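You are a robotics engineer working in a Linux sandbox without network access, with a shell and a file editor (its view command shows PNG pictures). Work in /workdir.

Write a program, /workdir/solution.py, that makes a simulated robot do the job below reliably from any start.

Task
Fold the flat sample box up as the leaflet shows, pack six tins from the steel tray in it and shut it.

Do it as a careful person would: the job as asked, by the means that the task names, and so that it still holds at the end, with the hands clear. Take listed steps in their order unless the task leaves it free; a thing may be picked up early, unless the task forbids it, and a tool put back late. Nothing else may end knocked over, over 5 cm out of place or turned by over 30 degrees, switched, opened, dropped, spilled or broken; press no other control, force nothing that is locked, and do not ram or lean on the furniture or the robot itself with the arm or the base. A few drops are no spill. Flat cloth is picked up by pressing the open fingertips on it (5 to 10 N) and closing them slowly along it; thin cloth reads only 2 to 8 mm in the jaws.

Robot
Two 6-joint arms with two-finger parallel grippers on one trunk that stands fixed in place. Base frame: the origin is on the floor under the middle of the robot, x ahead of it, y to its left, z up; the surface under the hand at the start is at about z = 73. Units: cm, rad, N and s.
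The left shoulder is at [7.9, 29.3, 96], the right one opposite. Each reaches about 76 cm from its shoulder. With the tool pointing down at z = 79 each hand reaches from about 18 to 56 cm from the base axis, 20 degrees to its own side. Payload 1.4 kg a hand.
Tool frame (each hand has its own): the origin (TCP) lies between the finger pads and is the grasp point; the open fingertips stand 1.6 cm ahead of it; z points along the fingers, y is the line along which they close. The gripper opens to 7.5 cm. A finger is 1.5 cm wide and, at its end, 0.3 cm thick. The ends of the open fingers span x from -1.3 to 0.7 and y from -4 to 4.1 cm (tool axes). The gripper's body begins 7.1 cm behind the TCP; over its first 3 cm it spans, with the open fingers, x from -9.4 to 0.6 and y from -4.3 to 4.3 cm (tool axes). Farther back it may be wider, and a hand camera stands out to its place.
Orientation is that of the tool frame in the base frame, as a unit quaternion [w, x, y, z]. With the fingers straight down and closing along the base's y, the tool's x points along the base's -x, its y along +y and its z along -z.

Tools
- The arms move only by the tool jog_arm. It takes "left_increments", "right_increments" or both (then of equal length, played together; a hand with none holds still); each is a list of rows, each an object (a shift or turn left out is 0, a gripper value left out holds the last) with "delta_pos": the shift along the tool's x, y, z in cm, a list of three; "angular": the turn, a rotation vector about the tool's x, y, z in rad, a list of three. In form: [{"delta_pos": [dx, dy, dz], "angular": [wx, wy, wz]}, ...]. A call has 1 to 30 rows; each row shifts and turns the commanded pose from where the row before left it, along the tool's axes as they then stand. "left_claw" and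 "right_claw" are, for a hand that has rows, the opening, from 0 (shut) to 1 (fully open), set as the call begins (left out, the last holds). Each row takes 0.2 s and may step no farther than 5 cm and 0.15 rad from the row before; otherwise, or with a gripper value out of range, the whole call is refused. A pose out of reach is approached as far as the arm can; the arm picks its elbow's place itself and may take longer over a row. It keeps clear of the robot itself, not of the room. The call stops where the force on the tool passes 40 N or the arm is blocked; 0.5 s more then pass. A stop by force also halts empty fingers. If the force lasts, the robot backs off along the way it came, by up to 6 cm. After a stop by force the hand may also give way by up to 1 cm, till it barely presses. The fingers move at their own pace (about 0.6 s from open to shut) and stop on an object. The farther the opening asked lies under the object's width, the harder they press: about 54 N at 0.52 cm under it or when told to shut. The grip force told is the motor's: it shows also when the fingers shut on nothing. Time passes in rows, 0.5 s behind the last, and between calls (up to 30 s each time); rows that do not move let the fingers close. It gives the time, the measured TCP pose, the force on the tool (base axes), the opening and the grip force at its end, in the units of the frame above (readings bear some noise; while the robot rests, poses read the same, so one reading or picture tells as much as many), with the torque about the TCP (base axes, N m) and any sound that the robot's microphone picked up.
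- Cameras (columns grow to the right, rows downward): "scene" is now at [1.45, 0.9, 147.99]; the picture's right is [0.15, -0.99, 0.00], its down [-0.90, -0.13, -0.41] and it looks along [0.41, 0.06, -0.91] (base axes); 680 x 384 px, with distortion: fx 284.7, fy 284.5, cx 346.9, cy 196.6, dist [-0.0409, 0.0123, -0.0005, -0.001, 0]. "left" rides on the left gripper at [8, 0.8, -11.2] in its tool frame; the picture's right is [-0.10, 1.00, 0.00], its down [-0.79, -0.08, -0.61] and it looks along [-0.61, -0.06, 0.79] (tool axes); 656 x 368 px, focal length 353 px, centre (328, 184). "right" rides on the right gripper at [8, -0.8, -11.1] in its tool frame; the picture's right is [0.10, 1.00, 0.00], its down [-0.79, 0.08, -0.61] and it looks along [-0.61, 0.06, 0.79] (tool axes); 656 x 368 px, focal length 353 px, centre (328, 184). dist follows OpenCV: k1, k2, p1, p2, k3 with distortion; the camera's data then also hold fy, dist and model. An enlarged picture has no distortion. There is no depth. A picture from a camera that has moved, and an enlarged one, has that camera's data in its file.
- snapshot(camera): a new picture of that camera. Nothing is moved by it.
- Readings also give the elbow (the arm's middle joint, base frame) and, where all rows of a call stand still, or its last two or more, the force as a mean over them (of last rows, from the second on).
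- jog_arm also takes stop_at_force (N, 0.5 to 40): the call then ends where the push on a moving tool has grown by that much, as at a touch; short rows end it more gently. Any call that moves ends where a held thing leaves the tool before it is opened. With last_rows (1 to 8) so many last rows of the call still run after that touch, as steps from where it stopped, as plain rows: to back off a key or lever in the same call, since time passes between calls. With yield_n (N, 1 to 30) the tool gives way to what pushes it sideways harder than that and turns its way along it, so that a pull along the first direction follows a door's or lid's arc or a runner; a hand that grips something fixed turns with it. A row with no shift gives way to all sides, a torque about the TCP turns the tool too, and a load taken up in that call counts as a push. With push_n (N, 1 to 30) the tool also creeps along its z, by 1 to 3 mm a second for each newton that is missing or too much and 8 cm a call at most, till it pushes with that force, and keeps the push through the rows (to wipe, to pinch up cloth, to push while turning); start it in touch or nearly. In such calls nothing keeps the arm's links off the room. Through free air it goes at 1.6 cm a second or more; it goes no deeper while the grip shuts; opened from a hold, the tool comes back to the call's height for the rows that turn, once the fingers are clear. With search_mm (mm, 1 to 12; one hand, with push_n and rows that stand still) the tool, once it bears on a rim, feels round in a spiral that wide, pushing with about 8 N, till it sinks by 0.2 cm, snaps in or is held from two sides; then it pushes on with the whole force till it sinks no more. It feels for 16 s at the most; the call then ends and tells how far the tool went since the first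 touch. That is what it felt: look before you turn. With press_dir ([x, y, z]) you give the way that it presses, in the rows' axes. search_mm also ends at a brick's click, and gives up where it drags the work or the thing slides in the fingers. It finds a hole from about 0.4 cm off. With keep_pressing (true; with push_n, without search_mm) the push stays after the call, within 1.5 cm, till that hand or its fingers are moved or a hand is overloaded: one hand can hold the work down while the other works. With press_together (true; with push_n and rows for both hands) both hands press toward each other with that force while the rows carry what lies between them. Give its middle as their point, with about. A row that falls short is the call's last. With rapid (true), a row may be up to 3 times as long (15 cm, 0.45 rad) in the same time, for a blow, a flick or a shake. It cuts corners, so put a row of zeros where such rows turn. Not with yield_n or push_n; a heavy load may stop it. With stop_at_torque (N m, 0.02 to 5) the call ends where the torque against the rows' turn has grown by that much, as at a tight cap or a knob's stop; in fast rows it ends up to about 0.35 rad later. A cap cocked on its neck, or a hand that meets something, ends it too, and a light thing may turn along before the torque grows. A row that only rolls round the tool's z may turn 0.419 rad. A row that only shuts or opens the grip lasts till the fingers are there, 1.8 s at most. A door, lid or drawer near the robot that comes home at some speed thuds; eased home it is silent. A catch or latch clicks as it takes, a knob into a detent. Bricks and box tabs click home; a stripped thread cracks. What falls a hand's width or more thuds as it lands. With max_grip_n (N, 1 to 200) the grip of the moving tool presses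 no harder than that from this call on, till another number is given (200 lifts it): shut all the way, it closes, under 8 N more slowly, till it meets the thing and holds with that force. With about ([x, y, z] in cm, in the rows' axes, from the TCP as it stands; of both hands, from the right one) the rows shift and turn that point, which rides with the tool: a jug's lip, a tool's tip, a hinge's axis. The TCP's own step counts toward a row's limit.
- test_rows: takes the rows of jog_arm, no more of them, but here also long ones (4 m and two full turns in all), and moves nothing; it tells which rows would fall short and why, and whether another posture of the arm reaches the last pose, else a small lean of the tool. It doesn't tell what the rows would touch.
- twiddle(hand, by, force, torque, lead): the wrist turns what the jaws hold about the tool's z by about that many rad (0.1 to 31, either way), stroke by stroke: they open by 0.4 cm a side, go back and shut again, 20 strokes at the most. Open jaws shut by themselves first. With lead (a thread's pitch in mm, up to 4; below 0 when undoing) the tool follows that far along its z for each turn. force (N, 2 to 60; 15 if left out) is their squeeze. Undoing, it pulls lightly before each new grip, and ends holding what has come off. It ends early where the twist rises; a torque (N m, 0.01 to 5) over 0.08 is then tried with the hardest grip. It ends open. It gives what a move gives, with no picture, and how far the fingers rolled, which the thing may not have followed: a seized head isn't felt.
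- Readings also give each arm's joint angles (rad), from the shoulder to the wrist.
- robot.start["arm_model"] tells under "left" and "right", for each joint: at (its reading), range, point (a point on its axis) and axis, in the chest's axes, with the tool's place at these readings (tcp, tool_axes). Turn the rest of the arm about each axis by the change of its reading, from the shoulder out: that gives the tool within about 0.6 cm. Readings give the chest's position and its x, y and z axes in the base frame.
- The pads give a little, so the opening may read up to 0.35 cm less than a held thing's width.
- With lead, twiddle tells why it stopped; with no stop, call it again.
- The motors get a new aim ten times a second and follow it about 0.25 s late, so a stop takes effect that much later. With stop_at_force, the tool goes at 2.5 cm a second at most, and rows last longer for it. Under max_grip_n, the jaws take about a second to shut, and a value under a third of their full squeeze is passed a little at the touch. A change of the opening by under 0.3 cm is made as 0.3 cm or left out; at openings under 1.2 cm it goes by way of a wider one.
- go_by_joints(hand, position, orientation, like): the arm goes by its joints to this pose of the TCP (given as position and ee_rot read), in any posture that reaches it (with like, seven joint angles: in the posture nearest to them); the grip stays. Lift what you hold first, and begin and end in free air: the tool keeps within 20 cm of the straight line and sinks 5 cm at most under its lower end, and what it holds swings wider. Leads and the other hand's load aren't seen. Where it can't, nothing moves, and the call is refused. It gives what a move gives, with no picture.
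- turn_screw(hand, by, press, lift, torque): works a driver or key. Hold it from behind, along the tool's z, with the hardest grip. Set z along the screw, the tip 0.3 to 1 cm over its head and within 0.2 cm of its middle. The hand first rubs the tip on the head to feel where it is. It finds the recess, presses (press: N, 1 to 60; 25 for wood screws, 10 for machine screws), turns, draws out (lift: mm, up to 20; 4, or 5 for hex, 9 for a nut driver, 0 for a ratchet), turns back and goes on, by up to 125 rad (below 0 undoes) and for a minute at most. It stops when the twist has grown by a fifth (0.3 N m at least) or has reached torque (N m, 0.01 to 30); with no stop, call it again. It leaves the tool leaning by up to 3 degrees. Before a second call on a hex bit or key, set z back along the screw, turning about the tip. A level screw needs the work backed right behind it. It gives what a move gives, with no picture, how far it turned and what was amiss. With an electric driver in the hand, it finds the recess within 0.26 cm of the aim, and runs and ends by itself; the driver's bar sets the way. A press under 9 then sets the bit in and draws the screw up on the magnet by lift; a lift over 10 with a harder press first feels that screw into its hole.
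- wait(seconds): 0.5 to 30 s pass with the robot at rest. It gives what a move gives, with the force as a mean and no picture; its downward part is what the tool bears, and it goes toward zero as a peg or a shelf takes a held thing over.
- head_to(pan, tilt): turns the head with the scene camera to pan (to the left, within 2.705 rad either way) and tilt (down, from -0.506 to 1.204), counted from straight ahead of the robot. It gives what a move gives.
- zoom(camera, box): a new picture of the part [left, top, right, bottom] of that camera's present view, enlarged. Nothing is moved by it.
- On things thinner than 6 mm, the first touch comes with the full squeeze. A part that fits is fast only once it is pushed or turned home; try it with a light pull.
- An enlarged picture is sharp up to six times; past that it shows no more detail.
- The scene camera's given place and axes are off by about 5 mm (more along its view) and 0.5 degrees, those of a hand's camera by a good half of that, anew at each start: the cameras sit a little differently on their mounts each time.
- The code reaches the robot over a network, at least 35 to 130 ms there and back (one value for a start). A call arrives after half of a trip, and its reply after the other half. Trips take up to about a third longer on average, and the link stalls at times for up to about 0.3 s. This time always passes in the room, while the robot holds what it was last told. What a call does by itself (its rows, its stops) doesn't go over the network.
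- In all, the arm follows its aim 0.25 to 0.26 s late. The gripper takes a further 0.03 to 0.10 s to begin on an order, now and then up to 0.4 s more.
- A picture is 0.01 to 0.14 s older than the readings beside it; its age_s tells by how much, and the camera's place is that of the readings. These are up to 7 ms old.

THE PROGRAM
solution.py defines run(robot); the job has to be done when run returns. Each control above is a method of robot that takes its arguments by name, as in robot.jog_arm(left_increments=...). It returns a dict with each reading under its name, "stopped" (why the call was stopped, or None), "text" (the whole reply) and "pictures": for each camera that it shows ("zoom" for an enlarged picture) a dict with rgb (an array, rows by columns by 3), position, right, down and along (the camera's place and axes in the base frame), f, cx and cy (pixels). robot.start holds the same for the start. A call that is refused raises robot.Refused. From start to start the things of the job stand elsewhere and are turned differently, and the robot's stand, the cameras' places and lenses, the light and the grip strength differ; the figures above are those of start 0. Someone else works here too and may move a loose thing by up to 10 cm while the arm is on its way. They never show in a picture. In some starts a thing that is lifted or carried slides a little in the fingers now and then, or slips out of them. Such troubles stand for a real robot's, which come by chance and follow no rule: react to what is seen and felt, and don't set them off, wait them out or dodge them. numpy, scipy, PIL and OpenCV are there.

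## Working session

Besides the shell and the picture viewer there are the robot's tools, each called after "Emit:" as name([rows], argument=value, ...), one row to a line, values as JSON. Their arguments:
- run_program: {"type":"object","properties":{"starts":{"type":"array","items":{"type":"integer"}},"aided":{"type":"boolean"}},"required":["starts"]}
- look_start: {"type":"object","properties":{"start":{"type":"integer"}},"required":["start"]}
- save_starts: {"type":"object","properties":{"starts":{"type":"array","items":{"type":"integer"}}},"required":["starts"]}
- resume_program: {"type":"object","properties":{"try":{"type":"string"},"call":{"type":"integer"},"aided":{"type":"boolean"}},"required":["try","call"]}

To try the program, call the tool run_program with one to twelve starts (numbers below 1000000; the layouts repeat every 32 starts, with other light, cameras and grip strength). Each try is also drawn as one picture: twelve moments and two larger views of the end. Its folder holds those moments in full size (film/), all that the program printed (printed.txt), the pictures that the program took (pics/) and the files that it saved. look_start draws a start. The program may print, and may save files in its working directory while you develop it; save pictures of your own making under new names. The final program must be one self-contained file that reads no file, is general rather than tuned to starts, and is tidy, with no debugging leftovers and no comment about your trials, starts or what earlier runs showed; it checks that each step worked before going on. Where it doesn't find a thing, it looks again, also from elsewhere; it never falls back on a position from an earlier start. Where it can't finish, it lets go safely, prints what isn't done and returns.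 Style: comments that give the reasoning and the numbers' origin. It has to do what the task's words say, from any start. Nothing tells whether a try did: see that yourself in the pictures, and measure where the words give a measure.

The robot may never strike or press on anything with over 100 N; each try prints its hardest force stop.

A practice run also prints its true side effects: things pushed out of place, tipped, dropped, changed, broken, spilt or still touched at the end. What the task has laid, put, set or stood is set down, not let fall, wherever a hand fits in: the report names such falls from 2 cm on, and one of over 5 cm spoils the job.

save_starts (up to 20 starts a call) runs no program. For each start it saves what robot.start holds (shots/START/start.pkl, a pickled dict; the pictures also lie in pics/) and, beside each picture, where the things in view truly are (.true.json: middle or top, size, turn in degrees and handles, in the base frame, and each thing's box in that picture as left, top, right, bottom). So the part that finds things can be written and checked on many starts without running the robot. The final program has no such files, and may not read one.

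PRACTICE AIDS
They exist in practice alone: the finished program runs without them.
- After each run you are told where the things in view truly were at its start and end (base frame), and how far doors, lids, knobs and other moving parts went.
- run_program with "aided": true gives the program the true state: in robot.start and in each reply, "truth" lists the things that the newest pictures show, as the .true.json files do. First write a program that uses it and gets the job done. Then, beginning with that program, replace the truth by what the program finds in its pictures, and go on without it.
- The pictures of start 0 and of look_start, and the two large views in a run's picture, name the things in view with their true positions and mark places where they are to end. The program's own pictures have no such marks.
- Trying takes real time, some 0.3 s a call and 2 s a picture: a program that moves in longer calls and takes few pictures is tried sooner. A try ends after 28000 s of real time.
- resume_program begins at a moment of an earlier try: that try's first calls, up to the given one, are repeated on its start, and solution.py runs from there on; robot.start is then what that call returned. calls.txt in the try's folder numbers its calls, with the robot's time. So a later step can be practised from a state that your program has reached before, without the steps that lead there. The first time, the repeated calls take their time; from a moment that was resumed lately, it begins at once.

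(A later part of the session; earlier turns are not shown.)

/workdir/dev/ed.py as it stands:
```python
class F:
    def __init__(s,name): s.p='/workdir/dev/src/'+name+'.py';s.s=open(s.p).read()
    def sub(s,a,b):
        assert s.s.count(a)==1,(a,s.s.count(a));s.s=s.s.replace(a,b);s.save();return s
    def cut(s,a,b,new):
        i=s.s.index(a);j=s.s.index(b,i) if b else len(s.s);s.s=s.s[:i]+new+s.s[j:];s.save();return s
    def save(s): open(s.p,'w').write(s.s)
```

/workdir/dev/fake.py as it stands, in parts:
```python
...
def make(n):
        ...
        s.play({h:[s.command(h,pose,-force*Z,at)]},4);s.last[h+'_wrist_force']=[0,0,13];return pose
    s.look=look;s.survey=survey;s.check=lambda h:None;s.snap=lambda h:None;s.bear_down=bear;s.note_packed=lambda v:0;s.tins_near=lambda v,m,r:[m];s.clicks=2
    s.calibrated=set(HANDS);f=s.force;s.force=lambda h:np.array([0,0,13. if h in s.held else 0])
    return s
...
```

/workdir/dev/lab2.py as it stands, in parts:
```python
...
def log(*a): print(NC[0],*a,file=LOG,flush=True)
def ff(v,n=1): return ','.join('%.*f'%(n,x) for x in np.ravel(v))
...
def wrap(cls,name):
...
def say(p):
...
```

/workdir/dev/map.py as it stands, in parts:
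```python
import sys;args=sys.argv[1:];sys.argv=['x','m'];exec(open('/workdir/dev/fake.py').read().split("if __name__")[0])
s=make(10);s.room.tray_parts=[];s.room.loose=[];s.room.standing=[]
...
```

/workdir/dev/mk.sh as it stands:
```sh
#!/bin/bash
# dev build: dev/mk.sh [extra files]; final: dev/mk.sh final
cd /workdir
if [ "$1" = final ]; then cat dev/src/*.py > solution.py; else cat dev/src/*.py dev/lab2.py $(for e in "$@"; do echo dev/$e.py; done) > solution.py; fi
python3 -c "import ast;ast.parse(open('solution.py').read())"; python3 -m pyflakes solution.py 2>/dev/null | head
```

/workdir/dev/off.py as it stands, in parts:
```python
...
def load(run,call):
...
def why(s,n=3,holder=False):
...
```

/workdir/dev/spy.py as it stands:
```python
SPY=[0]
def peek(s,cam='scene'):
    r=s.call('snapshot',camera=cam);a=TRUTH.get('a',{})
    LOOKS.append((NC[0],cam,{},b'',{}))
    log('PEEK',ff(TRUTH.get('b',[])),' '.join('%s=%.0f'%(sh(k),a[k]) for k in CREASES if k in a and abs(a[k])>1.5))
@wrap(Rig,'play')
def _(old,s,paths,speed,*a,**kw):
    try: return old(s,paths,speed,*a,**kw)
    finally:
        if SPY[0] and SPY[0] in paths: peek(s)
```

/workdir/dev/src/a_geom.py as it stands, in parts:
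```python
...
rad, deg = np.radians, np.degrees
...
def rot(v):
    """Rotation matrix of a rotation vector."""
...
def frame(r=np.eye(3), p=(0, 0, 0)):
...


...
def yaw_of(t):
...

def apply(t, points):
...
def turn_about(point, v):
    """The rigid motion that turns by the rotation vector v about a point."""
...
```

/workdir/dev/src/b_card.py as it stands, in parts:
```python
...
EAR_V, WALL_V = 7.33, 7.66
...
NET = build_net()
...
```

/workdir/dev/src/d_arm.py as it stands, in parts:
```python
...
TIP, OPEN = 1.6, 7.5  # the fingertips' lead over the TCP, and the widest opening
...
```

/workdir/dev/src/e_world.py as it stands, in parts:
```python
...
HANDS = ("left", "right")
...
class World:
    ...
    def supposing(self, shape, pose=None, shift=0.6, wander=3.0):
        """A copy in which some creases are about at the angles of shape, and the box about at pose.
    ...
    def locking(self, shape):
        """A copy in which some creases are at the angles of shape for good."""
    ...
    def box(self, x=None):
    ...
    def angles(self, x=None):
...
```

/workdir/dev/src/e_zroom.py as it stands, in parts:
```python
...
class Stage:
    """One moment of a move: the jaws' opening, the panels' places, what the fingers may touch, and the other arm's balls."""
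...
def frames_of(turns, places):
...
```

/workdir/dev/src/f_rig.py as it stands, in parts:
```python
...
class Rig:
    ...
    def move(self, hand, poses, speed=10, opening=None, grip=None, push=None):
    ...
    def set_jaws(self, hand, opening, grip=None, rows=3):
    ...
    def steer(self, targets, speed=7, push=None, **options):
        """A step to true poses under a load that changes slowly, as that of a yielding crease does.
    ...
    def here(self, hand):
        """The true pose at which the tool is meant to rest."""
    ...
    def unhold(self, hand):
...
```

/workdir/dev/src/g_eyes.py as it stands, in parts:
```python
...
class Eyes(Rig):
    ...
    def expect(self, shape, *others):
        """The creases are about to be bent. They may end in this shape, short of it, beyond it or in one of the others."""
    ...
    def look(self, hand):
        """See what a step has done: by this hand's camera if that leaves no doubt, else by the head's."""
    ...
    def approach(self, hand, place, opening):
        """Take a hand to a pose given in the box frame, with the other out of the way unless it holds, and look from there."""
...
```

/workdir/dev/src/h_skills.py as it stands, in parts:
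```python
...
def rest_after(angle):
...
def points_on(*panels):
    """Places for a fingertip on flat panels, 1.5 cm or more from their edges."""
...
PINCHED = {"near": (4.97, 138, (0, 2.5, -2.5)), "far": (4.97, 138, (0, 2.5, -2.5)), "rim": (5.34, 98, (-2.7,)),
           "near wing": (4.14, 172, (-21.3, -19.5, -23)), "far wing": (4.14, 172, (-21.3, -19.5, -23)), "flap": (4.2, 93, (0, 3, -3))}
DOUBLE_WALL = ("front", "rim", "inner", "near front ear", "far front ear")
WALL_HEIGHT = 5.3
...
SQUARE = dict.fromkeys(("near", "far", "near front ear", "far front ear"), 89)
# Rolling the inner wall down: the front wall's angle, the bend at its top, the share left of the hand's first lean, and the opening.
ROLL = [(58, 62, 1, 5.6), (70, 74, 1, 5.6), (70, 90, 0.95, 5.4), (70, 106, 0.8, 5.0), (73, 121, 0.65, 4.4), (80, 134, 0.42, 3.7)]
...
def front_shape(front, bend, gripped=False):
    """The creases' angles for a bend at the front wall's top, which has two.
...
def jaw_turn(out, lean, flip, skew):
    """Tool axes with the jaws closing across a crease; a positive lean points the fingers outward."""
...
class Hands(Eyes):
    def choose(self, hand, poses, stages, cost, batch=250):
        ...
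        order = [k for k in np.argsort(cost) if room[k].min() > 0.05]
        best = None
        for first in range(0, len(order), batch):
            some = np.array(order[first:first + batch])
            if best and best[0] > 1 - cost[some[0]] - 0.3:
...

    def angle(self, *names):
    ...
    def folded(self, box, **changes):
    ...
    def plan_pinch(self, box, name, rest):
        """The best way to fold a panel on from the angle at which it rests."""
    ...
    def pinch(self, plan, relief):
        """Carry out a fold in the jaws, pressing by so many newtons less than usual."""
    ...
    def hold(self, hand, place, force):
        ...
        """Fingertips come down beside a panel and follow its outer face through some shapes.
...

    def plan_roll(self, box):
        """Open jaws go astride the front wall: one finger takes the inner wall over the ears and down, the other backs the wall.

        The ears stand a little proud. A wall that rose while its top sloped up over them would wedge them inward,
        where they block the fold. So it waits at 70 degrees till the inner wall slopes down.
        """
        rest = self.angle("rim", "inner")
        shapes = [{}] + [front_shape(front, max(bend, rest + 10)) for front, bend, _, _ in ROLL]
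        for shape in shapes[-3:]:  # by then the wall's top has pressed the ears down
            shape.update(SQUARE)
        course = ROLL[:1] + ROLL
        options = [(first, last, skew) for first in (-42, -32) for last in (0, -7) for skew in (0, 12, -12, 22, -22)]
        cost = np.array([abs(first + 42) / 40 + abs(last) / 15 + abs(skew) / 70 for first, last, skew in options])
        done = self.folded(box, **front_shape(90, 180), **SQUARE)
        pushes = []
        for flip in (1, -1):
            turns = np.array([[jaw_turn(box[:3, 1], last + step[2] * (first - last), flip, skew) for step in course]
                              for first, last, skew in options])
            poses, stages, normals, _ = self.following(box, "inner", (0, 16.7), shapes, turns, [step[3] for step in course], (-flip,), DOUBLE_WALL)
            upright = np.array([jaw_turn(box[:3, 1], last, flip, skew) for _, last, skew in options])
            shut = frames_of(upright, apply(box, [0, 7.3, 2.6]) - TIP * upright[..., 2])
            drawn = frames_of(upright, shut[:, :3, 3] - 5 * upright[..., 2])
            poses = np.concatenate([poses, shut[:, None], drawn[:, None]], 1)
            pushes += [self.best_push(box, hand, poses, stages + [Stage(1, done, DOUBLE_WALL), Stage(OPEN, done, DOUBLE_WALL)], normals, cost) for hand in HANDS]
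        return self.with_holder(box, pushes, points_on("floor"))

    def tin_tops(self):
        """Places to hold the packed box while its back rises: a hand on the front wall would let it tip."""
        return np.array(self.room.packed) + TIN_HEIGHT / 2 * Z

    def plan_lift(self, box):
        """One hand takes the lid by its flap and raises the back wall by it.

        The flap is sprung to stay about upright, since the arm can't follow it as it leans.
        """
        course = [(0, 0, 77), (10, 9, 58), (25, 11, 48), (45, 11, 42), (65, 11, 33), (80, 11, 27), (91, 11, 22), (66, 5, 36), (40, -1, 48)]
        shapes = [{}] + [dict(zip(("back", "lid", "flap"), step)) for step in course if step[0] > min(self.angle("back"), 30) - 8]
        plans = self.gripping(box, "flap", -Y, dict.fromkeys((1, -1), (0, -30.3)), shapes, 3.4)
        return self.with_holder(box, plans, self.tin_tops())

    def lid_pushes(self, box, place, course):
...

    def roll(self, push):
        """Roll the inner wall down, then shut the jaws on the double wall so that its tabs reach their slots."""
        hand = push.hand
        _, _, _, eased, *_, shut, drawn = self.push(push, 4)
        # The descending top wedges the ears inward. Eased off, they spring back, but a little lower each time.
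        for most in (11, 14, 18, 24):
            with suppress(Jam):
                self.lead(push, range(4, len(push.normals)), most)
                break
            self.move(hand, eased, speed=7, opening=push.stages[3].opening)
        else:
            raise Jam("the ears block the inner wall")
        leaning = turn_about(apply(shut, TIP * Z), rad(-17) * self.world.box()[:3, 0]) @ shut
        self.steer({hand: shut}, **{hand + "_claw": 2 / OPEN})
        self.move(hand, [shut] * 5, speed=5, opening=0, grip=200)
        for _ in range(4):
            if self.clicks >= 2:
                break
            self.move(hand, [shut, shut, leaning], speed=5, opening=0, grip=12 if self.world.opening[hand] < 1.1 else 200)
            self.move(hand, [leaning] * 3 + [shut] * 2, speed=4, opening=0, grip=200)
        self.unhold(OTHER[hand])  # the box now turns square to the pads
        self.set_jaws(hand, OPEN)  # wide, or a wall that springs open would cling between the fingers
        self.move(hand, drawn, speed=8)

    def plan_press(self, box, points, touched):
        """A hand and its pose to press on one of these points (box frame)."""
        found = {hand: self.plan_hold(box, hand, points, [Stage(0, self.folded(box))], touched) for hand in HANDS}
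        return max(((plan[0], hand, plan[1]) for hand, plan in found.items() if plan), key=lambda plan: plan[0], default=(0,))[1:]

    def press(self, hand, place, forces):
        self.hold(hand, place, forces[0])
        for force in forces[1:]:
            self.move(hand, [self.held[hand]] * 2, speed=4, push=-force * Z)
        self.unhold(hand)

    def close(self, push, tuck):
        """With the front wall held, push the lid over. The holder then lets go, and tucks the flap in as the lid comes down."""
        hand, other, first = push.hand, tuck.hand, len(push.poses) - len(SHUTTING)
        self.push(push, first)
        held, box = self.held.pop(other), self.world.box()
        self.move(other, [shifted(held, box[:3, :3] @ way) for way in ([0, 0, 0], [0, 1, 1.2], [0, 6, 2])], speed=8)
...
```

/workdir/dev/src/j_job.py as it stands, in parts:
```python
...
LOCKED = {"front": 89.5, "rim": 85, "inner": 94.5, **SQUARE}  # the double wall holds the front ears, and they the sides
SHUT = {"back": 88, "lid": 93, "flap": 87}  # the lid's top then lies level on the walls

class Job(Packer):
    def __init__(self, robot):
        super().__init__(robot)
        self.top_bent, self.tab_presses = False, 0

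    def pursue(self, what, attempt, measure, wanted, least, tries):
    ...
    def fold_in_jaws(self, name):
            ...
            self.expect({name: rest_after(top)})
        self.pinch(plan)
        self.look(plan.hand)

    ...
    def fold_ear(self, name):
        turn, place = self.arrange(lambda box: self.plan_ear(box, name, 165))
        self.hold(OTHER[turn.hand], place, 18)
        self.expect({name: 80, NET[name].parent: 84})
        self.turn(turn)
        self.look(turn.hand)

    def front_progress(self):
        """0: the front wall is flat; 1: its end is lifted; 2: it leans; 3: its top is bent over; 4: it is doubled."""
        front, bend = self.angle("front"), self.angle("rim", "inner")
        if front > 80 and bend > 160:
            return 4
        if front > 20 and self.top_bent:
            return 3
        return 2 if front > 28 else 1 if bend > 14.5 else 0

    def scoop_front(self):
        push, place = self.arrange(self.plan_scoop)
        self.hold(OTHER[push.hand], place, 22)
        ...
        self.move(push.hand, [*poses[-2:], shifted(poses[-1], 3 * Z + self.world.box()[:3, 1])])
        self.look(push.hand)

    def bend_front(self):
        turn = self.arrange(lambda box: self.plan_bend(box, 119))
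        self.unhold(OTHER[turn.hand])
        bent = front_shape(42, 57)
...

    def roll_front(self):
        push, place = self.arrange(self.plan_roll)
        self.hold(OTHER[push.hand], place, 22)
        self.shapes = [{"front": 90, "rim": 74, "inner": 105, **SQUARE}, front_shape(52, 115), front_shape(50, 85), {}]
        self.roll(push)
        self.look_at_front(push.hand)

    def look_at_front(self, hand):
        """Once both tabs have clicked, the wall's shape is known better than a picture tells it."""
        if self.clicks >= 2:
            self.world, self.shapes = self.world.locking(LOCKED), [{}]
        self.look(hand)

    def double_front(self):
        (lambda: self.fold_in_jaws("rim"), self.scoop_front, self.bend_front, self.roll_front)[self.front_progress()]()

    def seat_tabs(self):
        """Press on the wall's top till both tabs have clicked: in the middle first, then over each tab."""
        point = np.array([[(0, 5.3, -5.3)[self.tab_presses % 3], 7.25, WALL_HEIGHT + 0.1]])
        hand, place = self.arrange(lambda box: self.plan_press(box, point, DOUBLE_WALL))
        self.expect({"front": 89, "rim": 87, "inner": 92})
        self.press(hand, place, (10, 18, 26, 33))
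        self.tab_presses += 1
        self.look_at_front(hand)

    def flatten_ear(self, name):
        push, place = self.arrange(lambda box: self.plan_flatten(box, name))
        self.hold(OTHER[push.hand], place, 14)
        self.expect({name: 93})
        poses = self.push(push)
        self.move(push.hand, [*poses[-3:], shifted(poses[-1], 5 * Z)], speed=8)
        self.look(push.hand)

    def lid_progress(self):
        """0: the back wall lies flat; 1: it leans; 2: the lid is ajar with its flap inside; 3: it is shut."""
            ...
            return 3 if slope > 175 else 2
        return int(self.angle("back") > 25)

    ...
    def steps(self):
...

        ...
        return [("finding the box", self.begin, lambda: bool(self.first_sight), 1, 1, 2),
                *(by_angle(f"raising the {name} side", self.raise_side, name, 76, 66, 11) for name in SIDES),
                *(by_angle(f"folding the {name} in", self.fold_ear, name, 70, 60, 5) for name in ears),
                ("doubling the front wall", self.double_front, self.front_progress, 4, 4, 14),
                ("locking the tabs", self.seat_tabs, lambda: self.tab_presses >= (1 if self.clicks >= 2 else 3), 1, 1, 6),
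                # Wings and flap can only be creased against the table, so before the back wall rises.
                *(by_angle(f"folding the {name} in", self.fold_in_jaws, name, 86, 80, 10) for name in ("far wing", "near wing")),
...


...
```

```bash
cd /workdir && cat > dev/t.py <<'EOF'
exec(open('/workdir/dev/ed.py').read())
h=F('h_skills')
h.cut("# Rolling the inner wall down: the front","TUCK_V",'''# Rolling the inner wall down: the front wall's angle and the bend at its top. The wall stands after the first three.
ROLL = [(58, 62), (72, 70), (86, 62), (88, 80), (88, 100), (88, 120), (89, 140), (89, 158)]
SQUEEZED = np.array([0, 7.3, 2.0])  # where the fingertips shut on the double wall
''')
h.cut("    def plan_roll(self, box):","    def tin_tops",'''    def plan_roll(self, box):
        """Open jaws go astride the front wall: the outer fingertip stands it up, then the inner one takes the inner wall down.

        The ears stand a little proud. They would stick to an inner wall that met them
        while the front wall still rose, and be dragged inward till they block the fold.
        """
        rest = self.angle("rim", "inner")
        shapes = [{}] + [front_shape(front, max(bend, rest + 3)) for front, bend in ROLL]
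        for shape in shapes[-4:]:  # by then the wall's top has pressed the ears down
            shape.update(SQUARE)
        shares = np.interp([rest] + [shape["rim"] + shape["inner"] for shape in shapes[1:]], (70, 80, 120, 158), (1, 0.78, 0.47, 0))
        skews, done = (0, 12, -12, 22, -22), self.folded(box, **front_shape(90, 180), **SQUARE)
        pushes = []
        for first, last, flip in product((-45, -37), (4, 0, -7), (1, -1)):
            leans = last + shares * (first - last)
            openings = [self.span(shape, lean) for shape, lean in zip(shapes[2:], leans[2:])]
            openings = [openings[0] + 0.6] * 2 + openings
            turns = np.array([[jaw_turn(box[:3, 1], lean, flip, skew) for lean in leans] for skew in skews])
            poses, stages, normals, _ = self.following(box, "inner", (0, 16.7), shapes, turns, openings, (-flip,), DOUBLE_WALL)
            upright = turns[:, -1]
            shut = frames_of(upright, apply(box, SQUEEZED) - TIP * upright[..., 2])
            drawn = frames_of(upright, shut[:, :3, 3] - 5.5 * upright[..., 2])
            poses = np.concatenate([poses, shut[:, None], drawn[:, None]], 1)
            stages += [Stage(1, done, DOUBLE_WALL), Stage(OPEN, done, DOUBLE_WALL)]
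            cost = (first + 45) / 30 + (4 - last) / 25 + np.abs(skews) / 70
            pushes += [self.best_push(box, hand, poses, stages, normals, cost) for hand in HANDS]
        return self.with_holder(box, pushes, points_on("floor"))

    def span(self, shape, lean):
        """The opening at which the outer fingertip touches the front wall, while the inner one bears on the inner wall."""
        frames = self.folded(np.eye(4), **shape)
        across, normal = jaw_turn(Y, lean, 1, 0)[:, 1], frames["front"][:3, 2]
        return (apply(frames["front"], WALL_V * Y) - apply(frames["inner"], [0, 16.7, -0.15])) @ normal / (across @ normal)

    def plan_squeeze(self, box):
        """Jaws come down astride the double wall, upright, and can rock till they point outward."""
        options = [(along, flip, skew) for along in (0, 2, -2) for flip in (1, -1) for skew in (0, 12, -12, 22, -22)]
        turns = np.array([[jaw_turn(box[:3, 1], lean, flip, skew) for lean in (0, 0, 14, 0)] for _, flip, skew in options])
        points = apply(box, [SQUEEZED + along * X for along, _, _ in options])
        poses = frames_of(turns, points[:, None] - (TIP + np.array([[5.5], [0], [0], [5.5]])) * turns[..., 2])
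        stages = [Stage(opening, self.folded(box), DOUBLE_WALL) for opening in (4, 4, 2, OPEN)]
        cost = np.array([abs(along) / 10 + abs(skew) / 50 for along, _, skew in options])
        plans = [self.best_push(box, hand, poses, stages, [Z], cost) for hand in HANDS]
        return max(filter(None, plans), key=lambda plan: plan.merit, default=None)

''')
h.cut("    def roll(self, push):","    def plan_press",'''    def roll(self, push):
        """Roll the inner wall down, then shut the jaws on the double wall so that its tabs reach their slots."""
        hand = push.hand
        _, _, _, _, eased, *_, shut, drawn = self.push(push, 5)
        # The descending top may wedge the ears inward. Eased off, they spring back, but a little lower each time.
        for most in (11, 14, 18):
            with suppress(Jam):
                self.lead(push, range(5, len(push.normals)), most)
                break
            self.move(hand, eased, speed=7, opening=push.stages[4].opening)
        else:
            raise Jam("the ears block the inner wall")
        self.steer({hand: shut}, **{hand + "_claw": 2 / OPEN})
        self.move(hand, [shut] * 5, speed=5, opening=0, grip=200)
        self.ratchet(hand, turn_about(apply(shut, TIP * Z), rad(-17) * self.world.box()[:3, 0]) @ shut, shut)
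        self.unhold(OTHER[hand])  # the box now turns square to the pads
        self.set_jaws(hand, OPEN)  # wide, or a wall that springs open would cling between the fingers
        self.move(hand, drawn, speed=8)

    def ratchet(self, hand, back, ahead):
        """Rock the shut jaws on the double wall, which shears its inner half down, till both tabs have clicked.

        They rock back open, unless the wall is still too thick: then the tabs drag on the floor, and that lifts them.
        """
        for _ in range(3):
            if self.clicks >= 2:
                return
            self.move(hand, [self.here(hand)] * 2 + [back], speed=5, opening=2.4 if self.world.opening[hand] < 1.1 else 0, grip=200)
            self.move(hand, [back] * 4, speed=5, opening=0, grip=200)
            self.move(hand, [ahead] * 2, speed=4, push=-12 * Z)
            self.move(hand, ahead, speed=4)

    def squeeze(self, plan):
        """Work the tabs of a wall that is doubled already into their slots."""
        hand = plan.hand
        self.unhold(OTHER[hand])
        self.approach(hand, plan.poses[0], plan.stages[0].opening)
        above, upright, leaning, drawn = self.world.box() @ plan.poses
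        self.move(hand, [above, upright], speed=7)
        for _ in range(3):
            self.move(hand, [upright] * 5, speed=5, opening=0, grip=200)
            self.move(hand, [leaning] * 2, speed=4, push=-14 * Z)
            self.move(hand, [leaning] * 3 + [upright], speed=5, opening=2.6)
            if self.clicks >= 2:
                break
        self.set_jaws(hand, OPEN)
        self.move(hand, drawn, speed=8)

''')
j=F('j_job')
j.sub("        self.top_bent, self.tab_presses = False, 0\n",'''        self.relief = dict.fromkeys(PINCHED, 0)  # N by which a fold is to press less, where it has overloaded the arm
        self.least_lift = 14.5  # degrees of the front wall's end, for fingertips to go under it
        self.top_bent = self.squeezed = self.pressed_home = self.lid_lifted = False
''')
j.sub('''        self.pinch(plan)
''','''        try:
            self.pinch(plan, self.relief[name])
        except Overload:
            self.relief[name] = min(self.relief[name] + 3, 6)
            raise
''')
j.sub('''        turn, place = self.arrange(lambda box: self.plan_ear(box, name, 165))
        self.hold(OTHER[turn.hand], place, 18)
        self.expect({name: 80, NET[name].parent: 84})
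''','''        top = EAR_TOP if "front" in name else 165
        turn, place = self.arrange(lambda box: self.plan_ear(box, name, top))
        self.hold(OTHER[turn.hand], place, 18)
        self.expect({name: rest_after(top) - 10, NET[name].parent: 84})
''')
j.cut("    def front_progress(self):","    def scoop_front",'''    def front_progress(self):
        """0: the front wall is flat; 1: its end is lifted; 2: it leans; 3: its top is bent over; 4: it is doubled;
        5: its tabs have clicked; 6: they are pressed home."""
        front, bend = self.angle("front"), self.angle("rim", "inner")
        if front > 80 and bend > 160:
            return 4 if self.clicks < 2 else 5 + self.pressed_home
        if front > 20 and self.top_bent:
            return 3
        return 2 if front > 28 else 1 if bend > self.least_lift else 0

''')
j.sub('''        self.look(push.hand)

    def bend_front''','''        self.look(push.hand)
        if self.angle("front") < 15:  # the fingertips have missed the gap
            self.least_lift = min(self.angle("rim", "inner") + 2, 21)

    def bend_front''')
j.cut("    def roll_front(self):","    def flatten_ear",'''    def roll_front(self):
        push, place = self.arrange(self.plan_roll)
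        self.hold(OTHER[push.hand], place, 22)
        self.shapes, self.clicks, self.squeezed = [DOUBLED, SPRUNG, front_shape(50, 85), {}], 0, False
        self.roll(push)
        self.look_at_front(push.hand)

    def look_at_front(self, hand):
        """Once both tabs have clicked, the wall's shape is known better than a picture tells it."""
        if self.clicks >= 2:
            self.world, self.shapes = self.world.locking(LOCKED), [{}]
        self.look(hand)

    def seat_tabs(self):
        """A squeeze brings the tabs over their slots and a press sends them down, so these take turns."""
        self.squeezed = not self.squeezed
        if not self.squeezed:
            return self.press_tabs()
        plan = self.arrange(self.plan_squeeze)
        self.shapes = [DOUBLED, SPRUNG]
        self.squeeze(plan)
        self.look_at_front(plan.hand)

    def press_tabs(self):
        hand, place = self.arrange(lambda box: self.plan_press(box, np.array([[0, 7.25, WALL_HEIGHT + 0.1]]), DOUBLE_WALL))
        self.shapes = [DOUBLED, SPRUNG] if self.clicks < 2 else [{}]
        self.press(hand, place, (10, 18, 26, 31))
        self.pressed_home = self.clicks >= 2
        self.look_at_front(hand)

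    def double_front(self):
        (lambda: self.fold_in_jaws("rim"), self.scoop_front, self.bend_front, self.roll_front, self.seat_tabs, self.press_tabs)[self.front_progress()]()

''')
j.sub('''SHUT = {''','''DOUBLED = {"front": 90, "rim": 74, "inner": 105, **SQUARE}  # but with its tabs still on the floor
SPRUNG = {"front": 51, "rim": 45, "inner": 66}  # open again from there
EAR_TOP = 165
SHUT = {''')
j.sub('''        return int(self.angle("back") > 25)''','''        return int(self.angle("back") > (25 if self.lid_lifted else 32))  # where closing has failed, it is lifted again''')
j.sub('''        self.turn(turn)

    def close_lid(self):
''','''        self.turn(turn)
        self.lid_lifted = True

    def close_lid(self):
        self.lid_lifted = False
''')
j.sub('name, 76, 66, 11)','name, 76, 66, 16)')
j.sub('name, 70, 60, 5)','name, 66, 58, 5)')
j.sub('''self.front_progress, 4, 4, 14),
                ("locking the tabs", self.seat_tabs, lambda: self.tab_presses >= (1 if self.clicks >= 2 else 3), 1, 1, 6),
''','''self.front_progress, 6, 6, 22),
''')
EOF
python3 dev/t.py && cat > dev/t.py <<'EOF'
exec(open('/workdir/dev/off.py').read())
import time
for run,call in (('065_start13',375),('065_start19',304),('065_start6',344),('065_start30',342),('065_start20',329)):
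    s=load(run,call);box=s.world.box();t=time.time()
    p=s.plan_roll(box)
    print(run,ff([*box[:2,3],deg(yaw_of(box))]),{k:round(v) for k,v in s.world.angles().items() if k in('front','rim','inner')},say(p) if p else None,'%.1fs'%(time.time()-t))
    if p and run in('065_start6',):
        for T,st in zip(p[0].poses,p[0].stages):
            print('  ',ff(apply(T,[0,st.opening/2,TIP])),ff(apply(T,[0,-st.opening/2,TIP])),'w %.2f'%st.opening,ff(T[:3,2],2))
    b2=frame(rot(Z*rad(6)),[42.5,-21,73]);p=s.plan_roll(b2);print('   best place',say(p) if p else None, p and ff(p[0].poses[-1][:3,2],2))
    s.world=s.world.supposing(SPRUNG);p=s.plan_roll(b2);print('   sprung',say(p) if p else None)
    if p and run in('065_start6',):
        for T,st in zip(p[0].poses,p[0].stages):
            print('  ',ff(apply(T,[0,st.opening/2,TIP])),ff(apply(T,[0,-st.opening/2,TIP])),'w %.2f'%st.opening,ff(T[:3,2],2))
    s.world=s.world.supposing(DOUBLED);print('   squeeze',say(s.plan_squeeze(box)))
s=load('065_start30',533);box=s.world.box()
for r in (0,17,35,60): print(r,say(s.plan_pinch(box,'near wing',r)))
EOF
python3 dev/t.py
```

```text
065_start13 42.3,-23.4,8.8 {'front': 42, 'rim': 50, 'inner': 7} None 1.4s
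   best place None None
   sprung None
   squeeze right m1.0 z 0.0,-0.0,-1.0
065_start19 41.5,-22.1,10.5 {'front': 42, 'rim': 50, 'inner': 7} None 1.7s
   best place None None
   sprung None
   squeeze right m1.0 z 0.0,-0.0,-1.0
065_start6 40.9,-20.0,10.6 {'front': 40, 'rim': 50, 'inner': 7} None 2.1s
   best place left m-0.0 z 0.4,-0.7,-0.7 | at 0,-5,2 z 0.2,0.1,-1.0 0.37,-0.11,-0.92
   sprung None
   squeeze right m1.0 z -0.0,0.0,-1.0
065_start30 40.7,-24.2,11.0 {'front': 42, 'rim': 50, 'inner': 7} None 1.3s
   best place None None
   sprung None
   squeeze right m1.0 z 0.0,-0.0,-1.0
065_start20 44.5,-22.9,20.0 {'front': 42, 'rim': 50, 'inner': 7} None 1.0s
   best place None None
   sprung None
   squeeze right m1.0 z 0.0,0.0,-1.0
0 near wing right along -21.3 flip -1 skew 0 back 3.0 top 52
17 near wing right along -21.3 flip -1 skew -12 back 2.9 top 94
35 near wing right along -21.3 flip -1 skew 0 back 3.5 top 120
60 near wing right along -19.5 flip -1 skew -12 back 4.8 top 172
```

```bash
cd /workdir && cat > dev/t.py <<'EOF'
exec(open('/workdir/dev/off.py').read())
import time
s=load('065_start13',375);box=frame(rot(Z*rad(6)),[42.5,-21,73])
print({k:round(v) for k,v in s.world.angles().items()})
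why(s,2)
p=s.plan_roll(box)
EOF
python3 dev/t.py | grep -v "reachable 0" | grep -v "best room" | cut -c1-260 | head -40
```

```text
{'front': 42, 'rim': 50, 'inner': 7, 'back': 0, 'lid': 0, 'flap': 0, 'far': 82, 'far front ear': 83, 'far back ear': 85, 'far wing': 0, 'near': 81, 'near front ear': 86, 'near back ear': 82, 'near wing': 0}
right reachable 1 of 5 result (np.float64(0.014528808046233355), np.int64(4))
   4 0.31 [ 0.44 -0.61 -0.66] [-0.89 -0.36 -0.26] [0.5 4.  4.  3.7 3.4 2.9 2.3 1.9 1.7 1.4 1.2 5.9] 0 [(4.6, 'inner', [0.5, 1.4, -1.0]), (4.85, 'plate', [8.1, -12.4, 0.0])]
right reachable 1 of 5 result (np.float64(-0.14547119195376668), np.int64(4))
   4 0.47 [ 0.44 -0.61 -0.66] [-0.89 -0.36 -0.26] [0.5 4.  4.  3.7 3.4 2.8 2.2 1.7 1.5 1.4 1.2 5.8] 0 [(4.6, 'inner', [0.5, 1.4, -1.0]), (4.85, 'plate', [8.1, -12.4, 0.0])]
left reachable 1 of 5 result (np.float64(-0.01436464035817564), np.int64(4))
   4 0.75 [ 0.44 -0.61 -0.66] [-0.89 -0.36 -0.26] [4.6 4.  4.  3.7 3.4 2.7 1.9 1.4 1.2 1.1 1.2 4.3] 9 [(1.09, 'floor', [0.5, 1.4, 1.0]), (1.33, 'table', [0.5, 1.4, 1.0])]
right reachable 1 of 5 result (np.float64(-0.4254711919537666), np.int64(4))
   4 0.75 [ 0.44 -0.61 -0.66] [-0.89 -0.36 -0.26] [0.5 4.  4.  3.7 3.4 2.7 1.9 1.4 1.2 1.1 1.2 5.6] 0 [(4.6, 'inner', [0.5, 1.4, -1.0]), (4.85, 'plate', [8.1, -12.4, 0.0])]
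right reachable 1 of 5 result (np.float64(0.2887942544924801), np.int64(4))
   4 0.58 [ 0.43 -0.52 -0.74] [-0.9  -0.32 -0.3 ] [4.5 4.7 4.7 4.7 4.2 3.5 2.8 2.2 1.8 1.4 1.2 5.9] 10 [(1.18, 'floor', [0.5, 1.4, -1.0]), (1.48, 'table', [0.5, 1.4, -1.0])]
right reachable 1 of 5 result (np.float64(0.12879425449248005), np.int64(4))
   4 0.74 [ 0.43 -0.52 -0.74] [-0.9  -0.32 -0.3 ] [4.5 4.7 4.7 4.7 4.2 3.4 2.7 2.  1.6 1.4 1.2 5.8] 10 [(1.22, 'floor', [0.5, 1.4, -1.0]), (1.52, 'table', [0.5, 1.4, 1.0])]
left reachable 1 of 5 result (np.float64(-0.24365919478134712), np.int64(4))
   4 1.02 [ 0.43 -0.52 -0.74] [-0.9  -0.32 -0.3 ] [4.5 4.7 4.7 4.7 4.2 3.3 2.4 1.7 1.3 1.1 1.2 4.3] 9 [(1.09, 'floor', [0.5, 1.4, 1.0]), (1.33, 'table', [0.5, 1.4, 1.0])]
right reachable 1 of 5 result (np.float64(-0.1512057455075202), np.int64(4))
   4 1.02 [ 0.43 -0.52 -0.74] [-0.9  -0.32 -0.3 ] [4.5 4.7 4.7 4.7 4.2 3.3 2.4 1.7 1.3 1.1 1.2 5.6] 9 [(1.09, 'floor', [0.5, 1.4, 1.0]), (1.33, 'table', [0.5, 1.4, 1.0])]
```

```bash
cd /workdir && cat > dev/t.py <<'EOF'
exec(open('/workdir/dev/ed.py').read())
h=F('h_skills')
h.sub("skews, done = (0, 12, -12, 22, -22),","skews, done = (0, 12, -12, 22, -22, 29, -29),")
h.sub("product((-45, -37), (4, 0, -7), (1, -1))","product((-45, -37), (0, -7), (1, -1))")
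h.sub("(4 - last) / 25 + np.abs(skews) / 70","abs(last) / 25 + np.abs(skews) / 70")
h.sub('''        best = None
        for push in sorted(filter(None, pushes), key=lambda push: -push.merit)[:3]:
''','''        best, pushes = None, sorted(filter(None, pushes), key=lambda push: -push.merit)
        for push in (push for hand in HANDS for push in [push for push in pushes if push.hand == hand][:2]):
''')
EOF
python3 dev/t.py && cat > dev/t.py <<'EOF'
exec(open('/workdir/dev/off.py').read())
import time
for run,call in (('065_start13',375),('065_start19',304),('065_start6',344),('065_start30',342),('065_start20',329)):
    s=load(run,call);box=s.world.box();t=time.time()
    p=s.plan_roll(box)
    print(run,ff([*box[:2,3],deg(yaw_of(box))]),{k:round(v) for k,v in s.world.angles().items() if k in('front','rim','inner')},say(p) if p else None,p and ff(p[0].poses[-1][:3,2],2),'%.1fs'%(time.time()-t))
    if p and run in('065_start6',):
        for T,st in zip(p[0].poses,p[0].stages):
            print('  ',ff(apply(T,[0,st.opening/2,TIP])),ff(apply(T,[0,-st.opening/2,TIP])),'w %.2f'%st.opening,ff(T[:3,2],2))
    b2=frame(rot(Z*rad(6)),[42.5,-21,73]);p=s.plan_roll(b2);print('   best place',say(p) if p else None, p and ff(p[0].poses[-1][:3,2],2))
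    s.world=s.world.supposing(SPRUNG);p=s.plan_roll(b2);print('   sprung',say(p) if p else None)
    if p and run in('065_start6',):
        for T,st in zip(p[0].poses,p[0].stages):
            print('  ',ff(apply(T,[0,st.opening/2,TIP])),ff(apply(T,[0,-st.opening/2,TIP])),'w %.2f'%st.opening,ff(T[:3,2],2))
EOF
python3 dev/t.py
```

```text
065_start13 42.3,-23.4,8.8 {'front': 42, 'rim': 50, 'inner': 7} left m-0.2 z 0.2,-0.7,-0.7 | at 1,-5,2 z -0.1,0.2,-1.0 0.21,-0.12,-0.97 1.9s
   best place left m0.1 z 0.4,-0.7,-0.7 | at -2,-5,2 z 0.2,0.2,-1.0 0.37,-0.11,-0.92
   sprung left m0.2 z 0.4,-0.4,-0.8 | at -2,-5,2 z 0.2,0.2,-1.0
065_start19 41.5,-22.1,10.5 {'front': 42, 'rim': 50, 'inner': 7} left m0.1 z 0.4,-0.7,-0.7 | at -2,-5,2 z 0.2,0.2,-1.0 0.37,-0.11,-0.92 1.9s
   best place left m0.2 z 0.4,-0.7,-0.7 | at 0,-5,2 z 0.2,0.1,-1.0 0.37,-0.11,-0.92
   sprung left m0.2 z 0.4,-0.4,-0.8 | at 0,-5,2 z 0.2,0.1,-1.0
065_start6 40.9,-20.0,10.6 {'front': 40, 'rim': 50, 'inner': 7} left m0.3 z 0.2,-0.7,-0.7 | at -2,-5,2 z 0.2,0.2,-1.0 0.21,-0.12,-0.97 2.4s
   -0.7,18.6,8.3 -0.7,15.1,11.8 w 4.97 0.21,-0.69,-0.69
   -0.0,16.2,3.8 -0.0,12.7,7.3 w 4.97 0.21,-0.69,-0.69
   -0.0,12.2,4.5 -0.0,8.6,8.0 w 4.97 0.21,-0.69,-0.69
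   -0.0,9.4,4.5 -0.0,6.3,7.6 w 4.37 0.21,-0.69,-0.69
   -0.0,8.2,4.1 -0.0,4.8,7.5 w 4.79 0.21,-0.69,-0.69
   -0.0,8.0,3.4 -0.0,4.0,6.3 w 4.99 0.21,-0.58,-0.78
   -0.0,8.0,2.7 -0.0,3.9,5.1 w 4.83 0.21,-0.50,-0.84
   -0.0,8.0,2.1 -0.0,4.1,3.9 w 4.28 0.21,-0.41,-0.89
   -0.0,7.9,1.9 -0.0,4.7,2.8 w 3.37 0.21,-0.26,-0.94
   -0.0,8.0,1.8 -0.0,5.6,2.1 w 2.41 0.21,-0.12,-0.97
   -0.0,7.8,1.9 0.0,6.8,2.1 w 1.00 0.21,-0.12,-0.97
   -1.1,11.7,6.9 -1.1,4.2,7.8 w 7.50 0.21,-0.12,-0.97
   best place left m0.2 z 0.4,-0.7,-0.7 | at 0,-5,2 z 0.2,0.1,-1.0 0.37,-0.11,-0.92
   sprung left m0.2 z 0.4,-0.4,-0.8 | at 0,-5,2 z 0.2,0.1,-1.0
   -1.3,14.5,8.7 -1.3,10.3,10.9 w 4.72 0.37,-0.43,-0.82
   -0.0,13.0,3.9 -0.0,8.8,6.0 w 4.72 0.37,-0.43,-0.82
   -0.0,10.8,3.6 -0.0,6.6,5.7 w 4.72 0.37,-0.42,-0.83
   0.0,9.0,3.4 0.0,5.3,5.2 w 4.12 0.37,-0.42,-0.83
   0.0,8.1,2.5 0.0,4.1,4.5 w 4.41 0.37,-0.42,-0.83
   0.0,8.0,2.3 0.0,4.0,4.3 w 4.48 0.37,-0.42,-0.83
   0.0,8.0,2.3 0.0,4.0,4.3 w 4.48 0.37,-0.42,-0.83
   0.0,7.9,2.2 0.0,4.1,4.0 w 4.28 0.37,-0.39,-0.84
   0.0,7.9,1.9 0.0,4.7,2.8 w 3.37 0.37,-0.25,-0.89
   0.0,7.9,1.8 0.0,5.5,2.1 w 2.41 0.37,-0.11,-0.92
   0.0,7.8,1.9 0.0,6.8,2.1 w 1.00 0.37,-0.11,-0.92
   -2.1,11.6,6.6 -2.1,4.2,7.5 w 7.50 0.37,-0.11,-0.92
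065_start30 40.7,-24.2,11.0 {'front': 42, 'rim': 50, 'inner': 7} left m-0.1 z 0.2,-0.7,-0.7 | at 0,-5,2 z 0.2,0.1,-1.0 0.21,-0.12,-0.97 1.2s
   best place left m0.1 z 0.4,-0.7,-0.7 | at 0,-5,2 z 0.2,0.1,-1.0 0.37,-0.11,-0.92
   sprung left m0.2 z 0.4,-0.4,-0.8 | at 0,-5,2 z 0.2,0.1,-1.0
065_start20 44.5,-22.9,20.0 {'front': 42, 'rim': 50, 'inner': 7} None None 0.6s
   best place left m0.2 z 0.4,-0.7,-0.7 | at 0,-5,2 z 0.2,0.1,-1.0 0.37,-0.11,-0.92
   sprung left m0.2 z 0.4,-0.4,-0.8 | at 0,-5,2 z 0.2,0.1,-1.0
```

```bash
cd /workdir && cat > dev/x1.py <<'EOF'
@wrap(Hands,'squeeze')
def _(old,s,push):
    SPY[0]=push.hand
    try: old(s,push)
    finally: SPY[0]=0
_r2=run
def run(robot):
    globals()['EAR_TOP']=150 if int(robot.start['left_position'][0]*100)%2 else 165;log('PLAN EAR_TOP',EAR_TOP)
    _r2(robot)
EOF
python3 - <<'EOF'
s=open('/workdir/dev/spy.py').read()
s=s[:s.index("@wrap(Hands,'turn')")]
open('/workdir/dev/spy.py','w').write(s)
s=open('/workdir/dev/fake.py').read()
s=s.replace("s.clicks=2\n","\n    def rat(*a): s.clicks+=2*(n%2)\n    sq=s.squeeze\n    def sq2(p): sq(p);s.clicks=2\n    s.ratchet=rat;s.squeeze=sq2\n")
open('/workdir/dev/fake.py','w').write(s)
EOF
nproc; (python3 dev/fake.py a 1 8 & python3 dev/fake.py b 27 28 ; wait); dev/mk.sh spy x1
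```

```text
2
27 e 35 51,-24,-28 FAIL doubling the front wall 389 calls 10s ['dr42.5,-21.0,-28.0', 'sr42.5,-21.0,6.0'] []
1 e 25 46,-3,-15 FAIL doubling the front wall 391 calls 13s ['dr41.0,-21.0,-15.0', 'sr41.0,-21.0,6.0'] []
28 e 30 52,-25,6 FAIL doubling the front wall 390 calls 13s ['dr41.0,-25.5,6.0', 'sr41.0,-24.0,-1.0'] []
8 e 25 40,-9,26 FAIL doubling the front wall 389 calls 14s ['dr41.0,-21.0,26.0', 'sr41.0,-21.0,6.0'] []
Traceback (most recent call last):
  File "<stdin>", line 2, in <module>
ValueError: substring not found
```

```bash
cd /workdir && cat dev/spy.py | tail -8; python3 - <<'EOF'
s=open('/workdir/dev/fake.py').read()
s=s.replace("s.clicks=2\n","\n    def rat(*a): s.clicks+=2*(n%2)\n    sq=s.squeeze\n    def sq2(p): sq(p);s.clicks=2\n    s.ratchet=rat;s.squeeze=sq2\n")
open('/workdir/dev/fake.py','w').write(s)
EOF
(python3 dev/fake.py a 1 8 3 & python3 dev/fake.py b 27 28 12; wait); dev/mk.sh spy x1
```

```text
    r=s.call('snapshot',camera=cam);a=TRUTH.get('a',{})
    LOOKS.append((NC[0],cam,{},b'',{}))
    log('PEEK',ff(TRUTH.get('b',[])),' '.join('%s=%.0f'%(sh(k),a[k]) for k in CREASES if k in a and abs(a[k])>1.5))
@wrap(Rig,'play')
def _(old,s,paths,speed,*a,**kw):
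    try: return old(s,paths,speed,*a,**kw)
    finally:
        if SPY[0] and SPY[0] in paths: peek(s)
27 e 35 51,-24,-28 OK 485 calls 17s ['dr42.5,-21.0,-28.0', 'sr42.5,-21.0,6.0'] []
1 e 25 46,-3,-15 OK 487 calls 21s ['dr41.0,-21.0,-15.0', 'sr41.0,-21.0,6.0'] []
28 e 30 52,-25,6 OK 449 calls 19s ['dr41.0,-25.5,6.0', 'sr41.0,-24.0,-1.0', 'sr41.0,-21.0,6.0'] []
8 e 25 40,-9,26 OK 498 calls 20s ['dr41.0,-21.0,26.0', 'sr41.0,-21.0,6.0'] []
12 e 30 48,-20,2 OK 467 calls 18s ['dr41.0,-21.0,2.0'] []
3 e 35 49,-10,2 OK 499 calls 17s ['dr44.0,-21.0,2.0', 'sr42.5,-21.0,6.0'] []
```

```bash
cd /workdir && cat >> dev/x1.py <<'EOF'
@wrap(Hands,'roll')
def _(old,s,push):
    SPY[0]=push.hand
    try: old(s,push)
    finally: SPY[0]=0
EOF
dev/mk.sh spy x1; cp -r dev/src dev/src_bak_066
```

```text
(no output)
```

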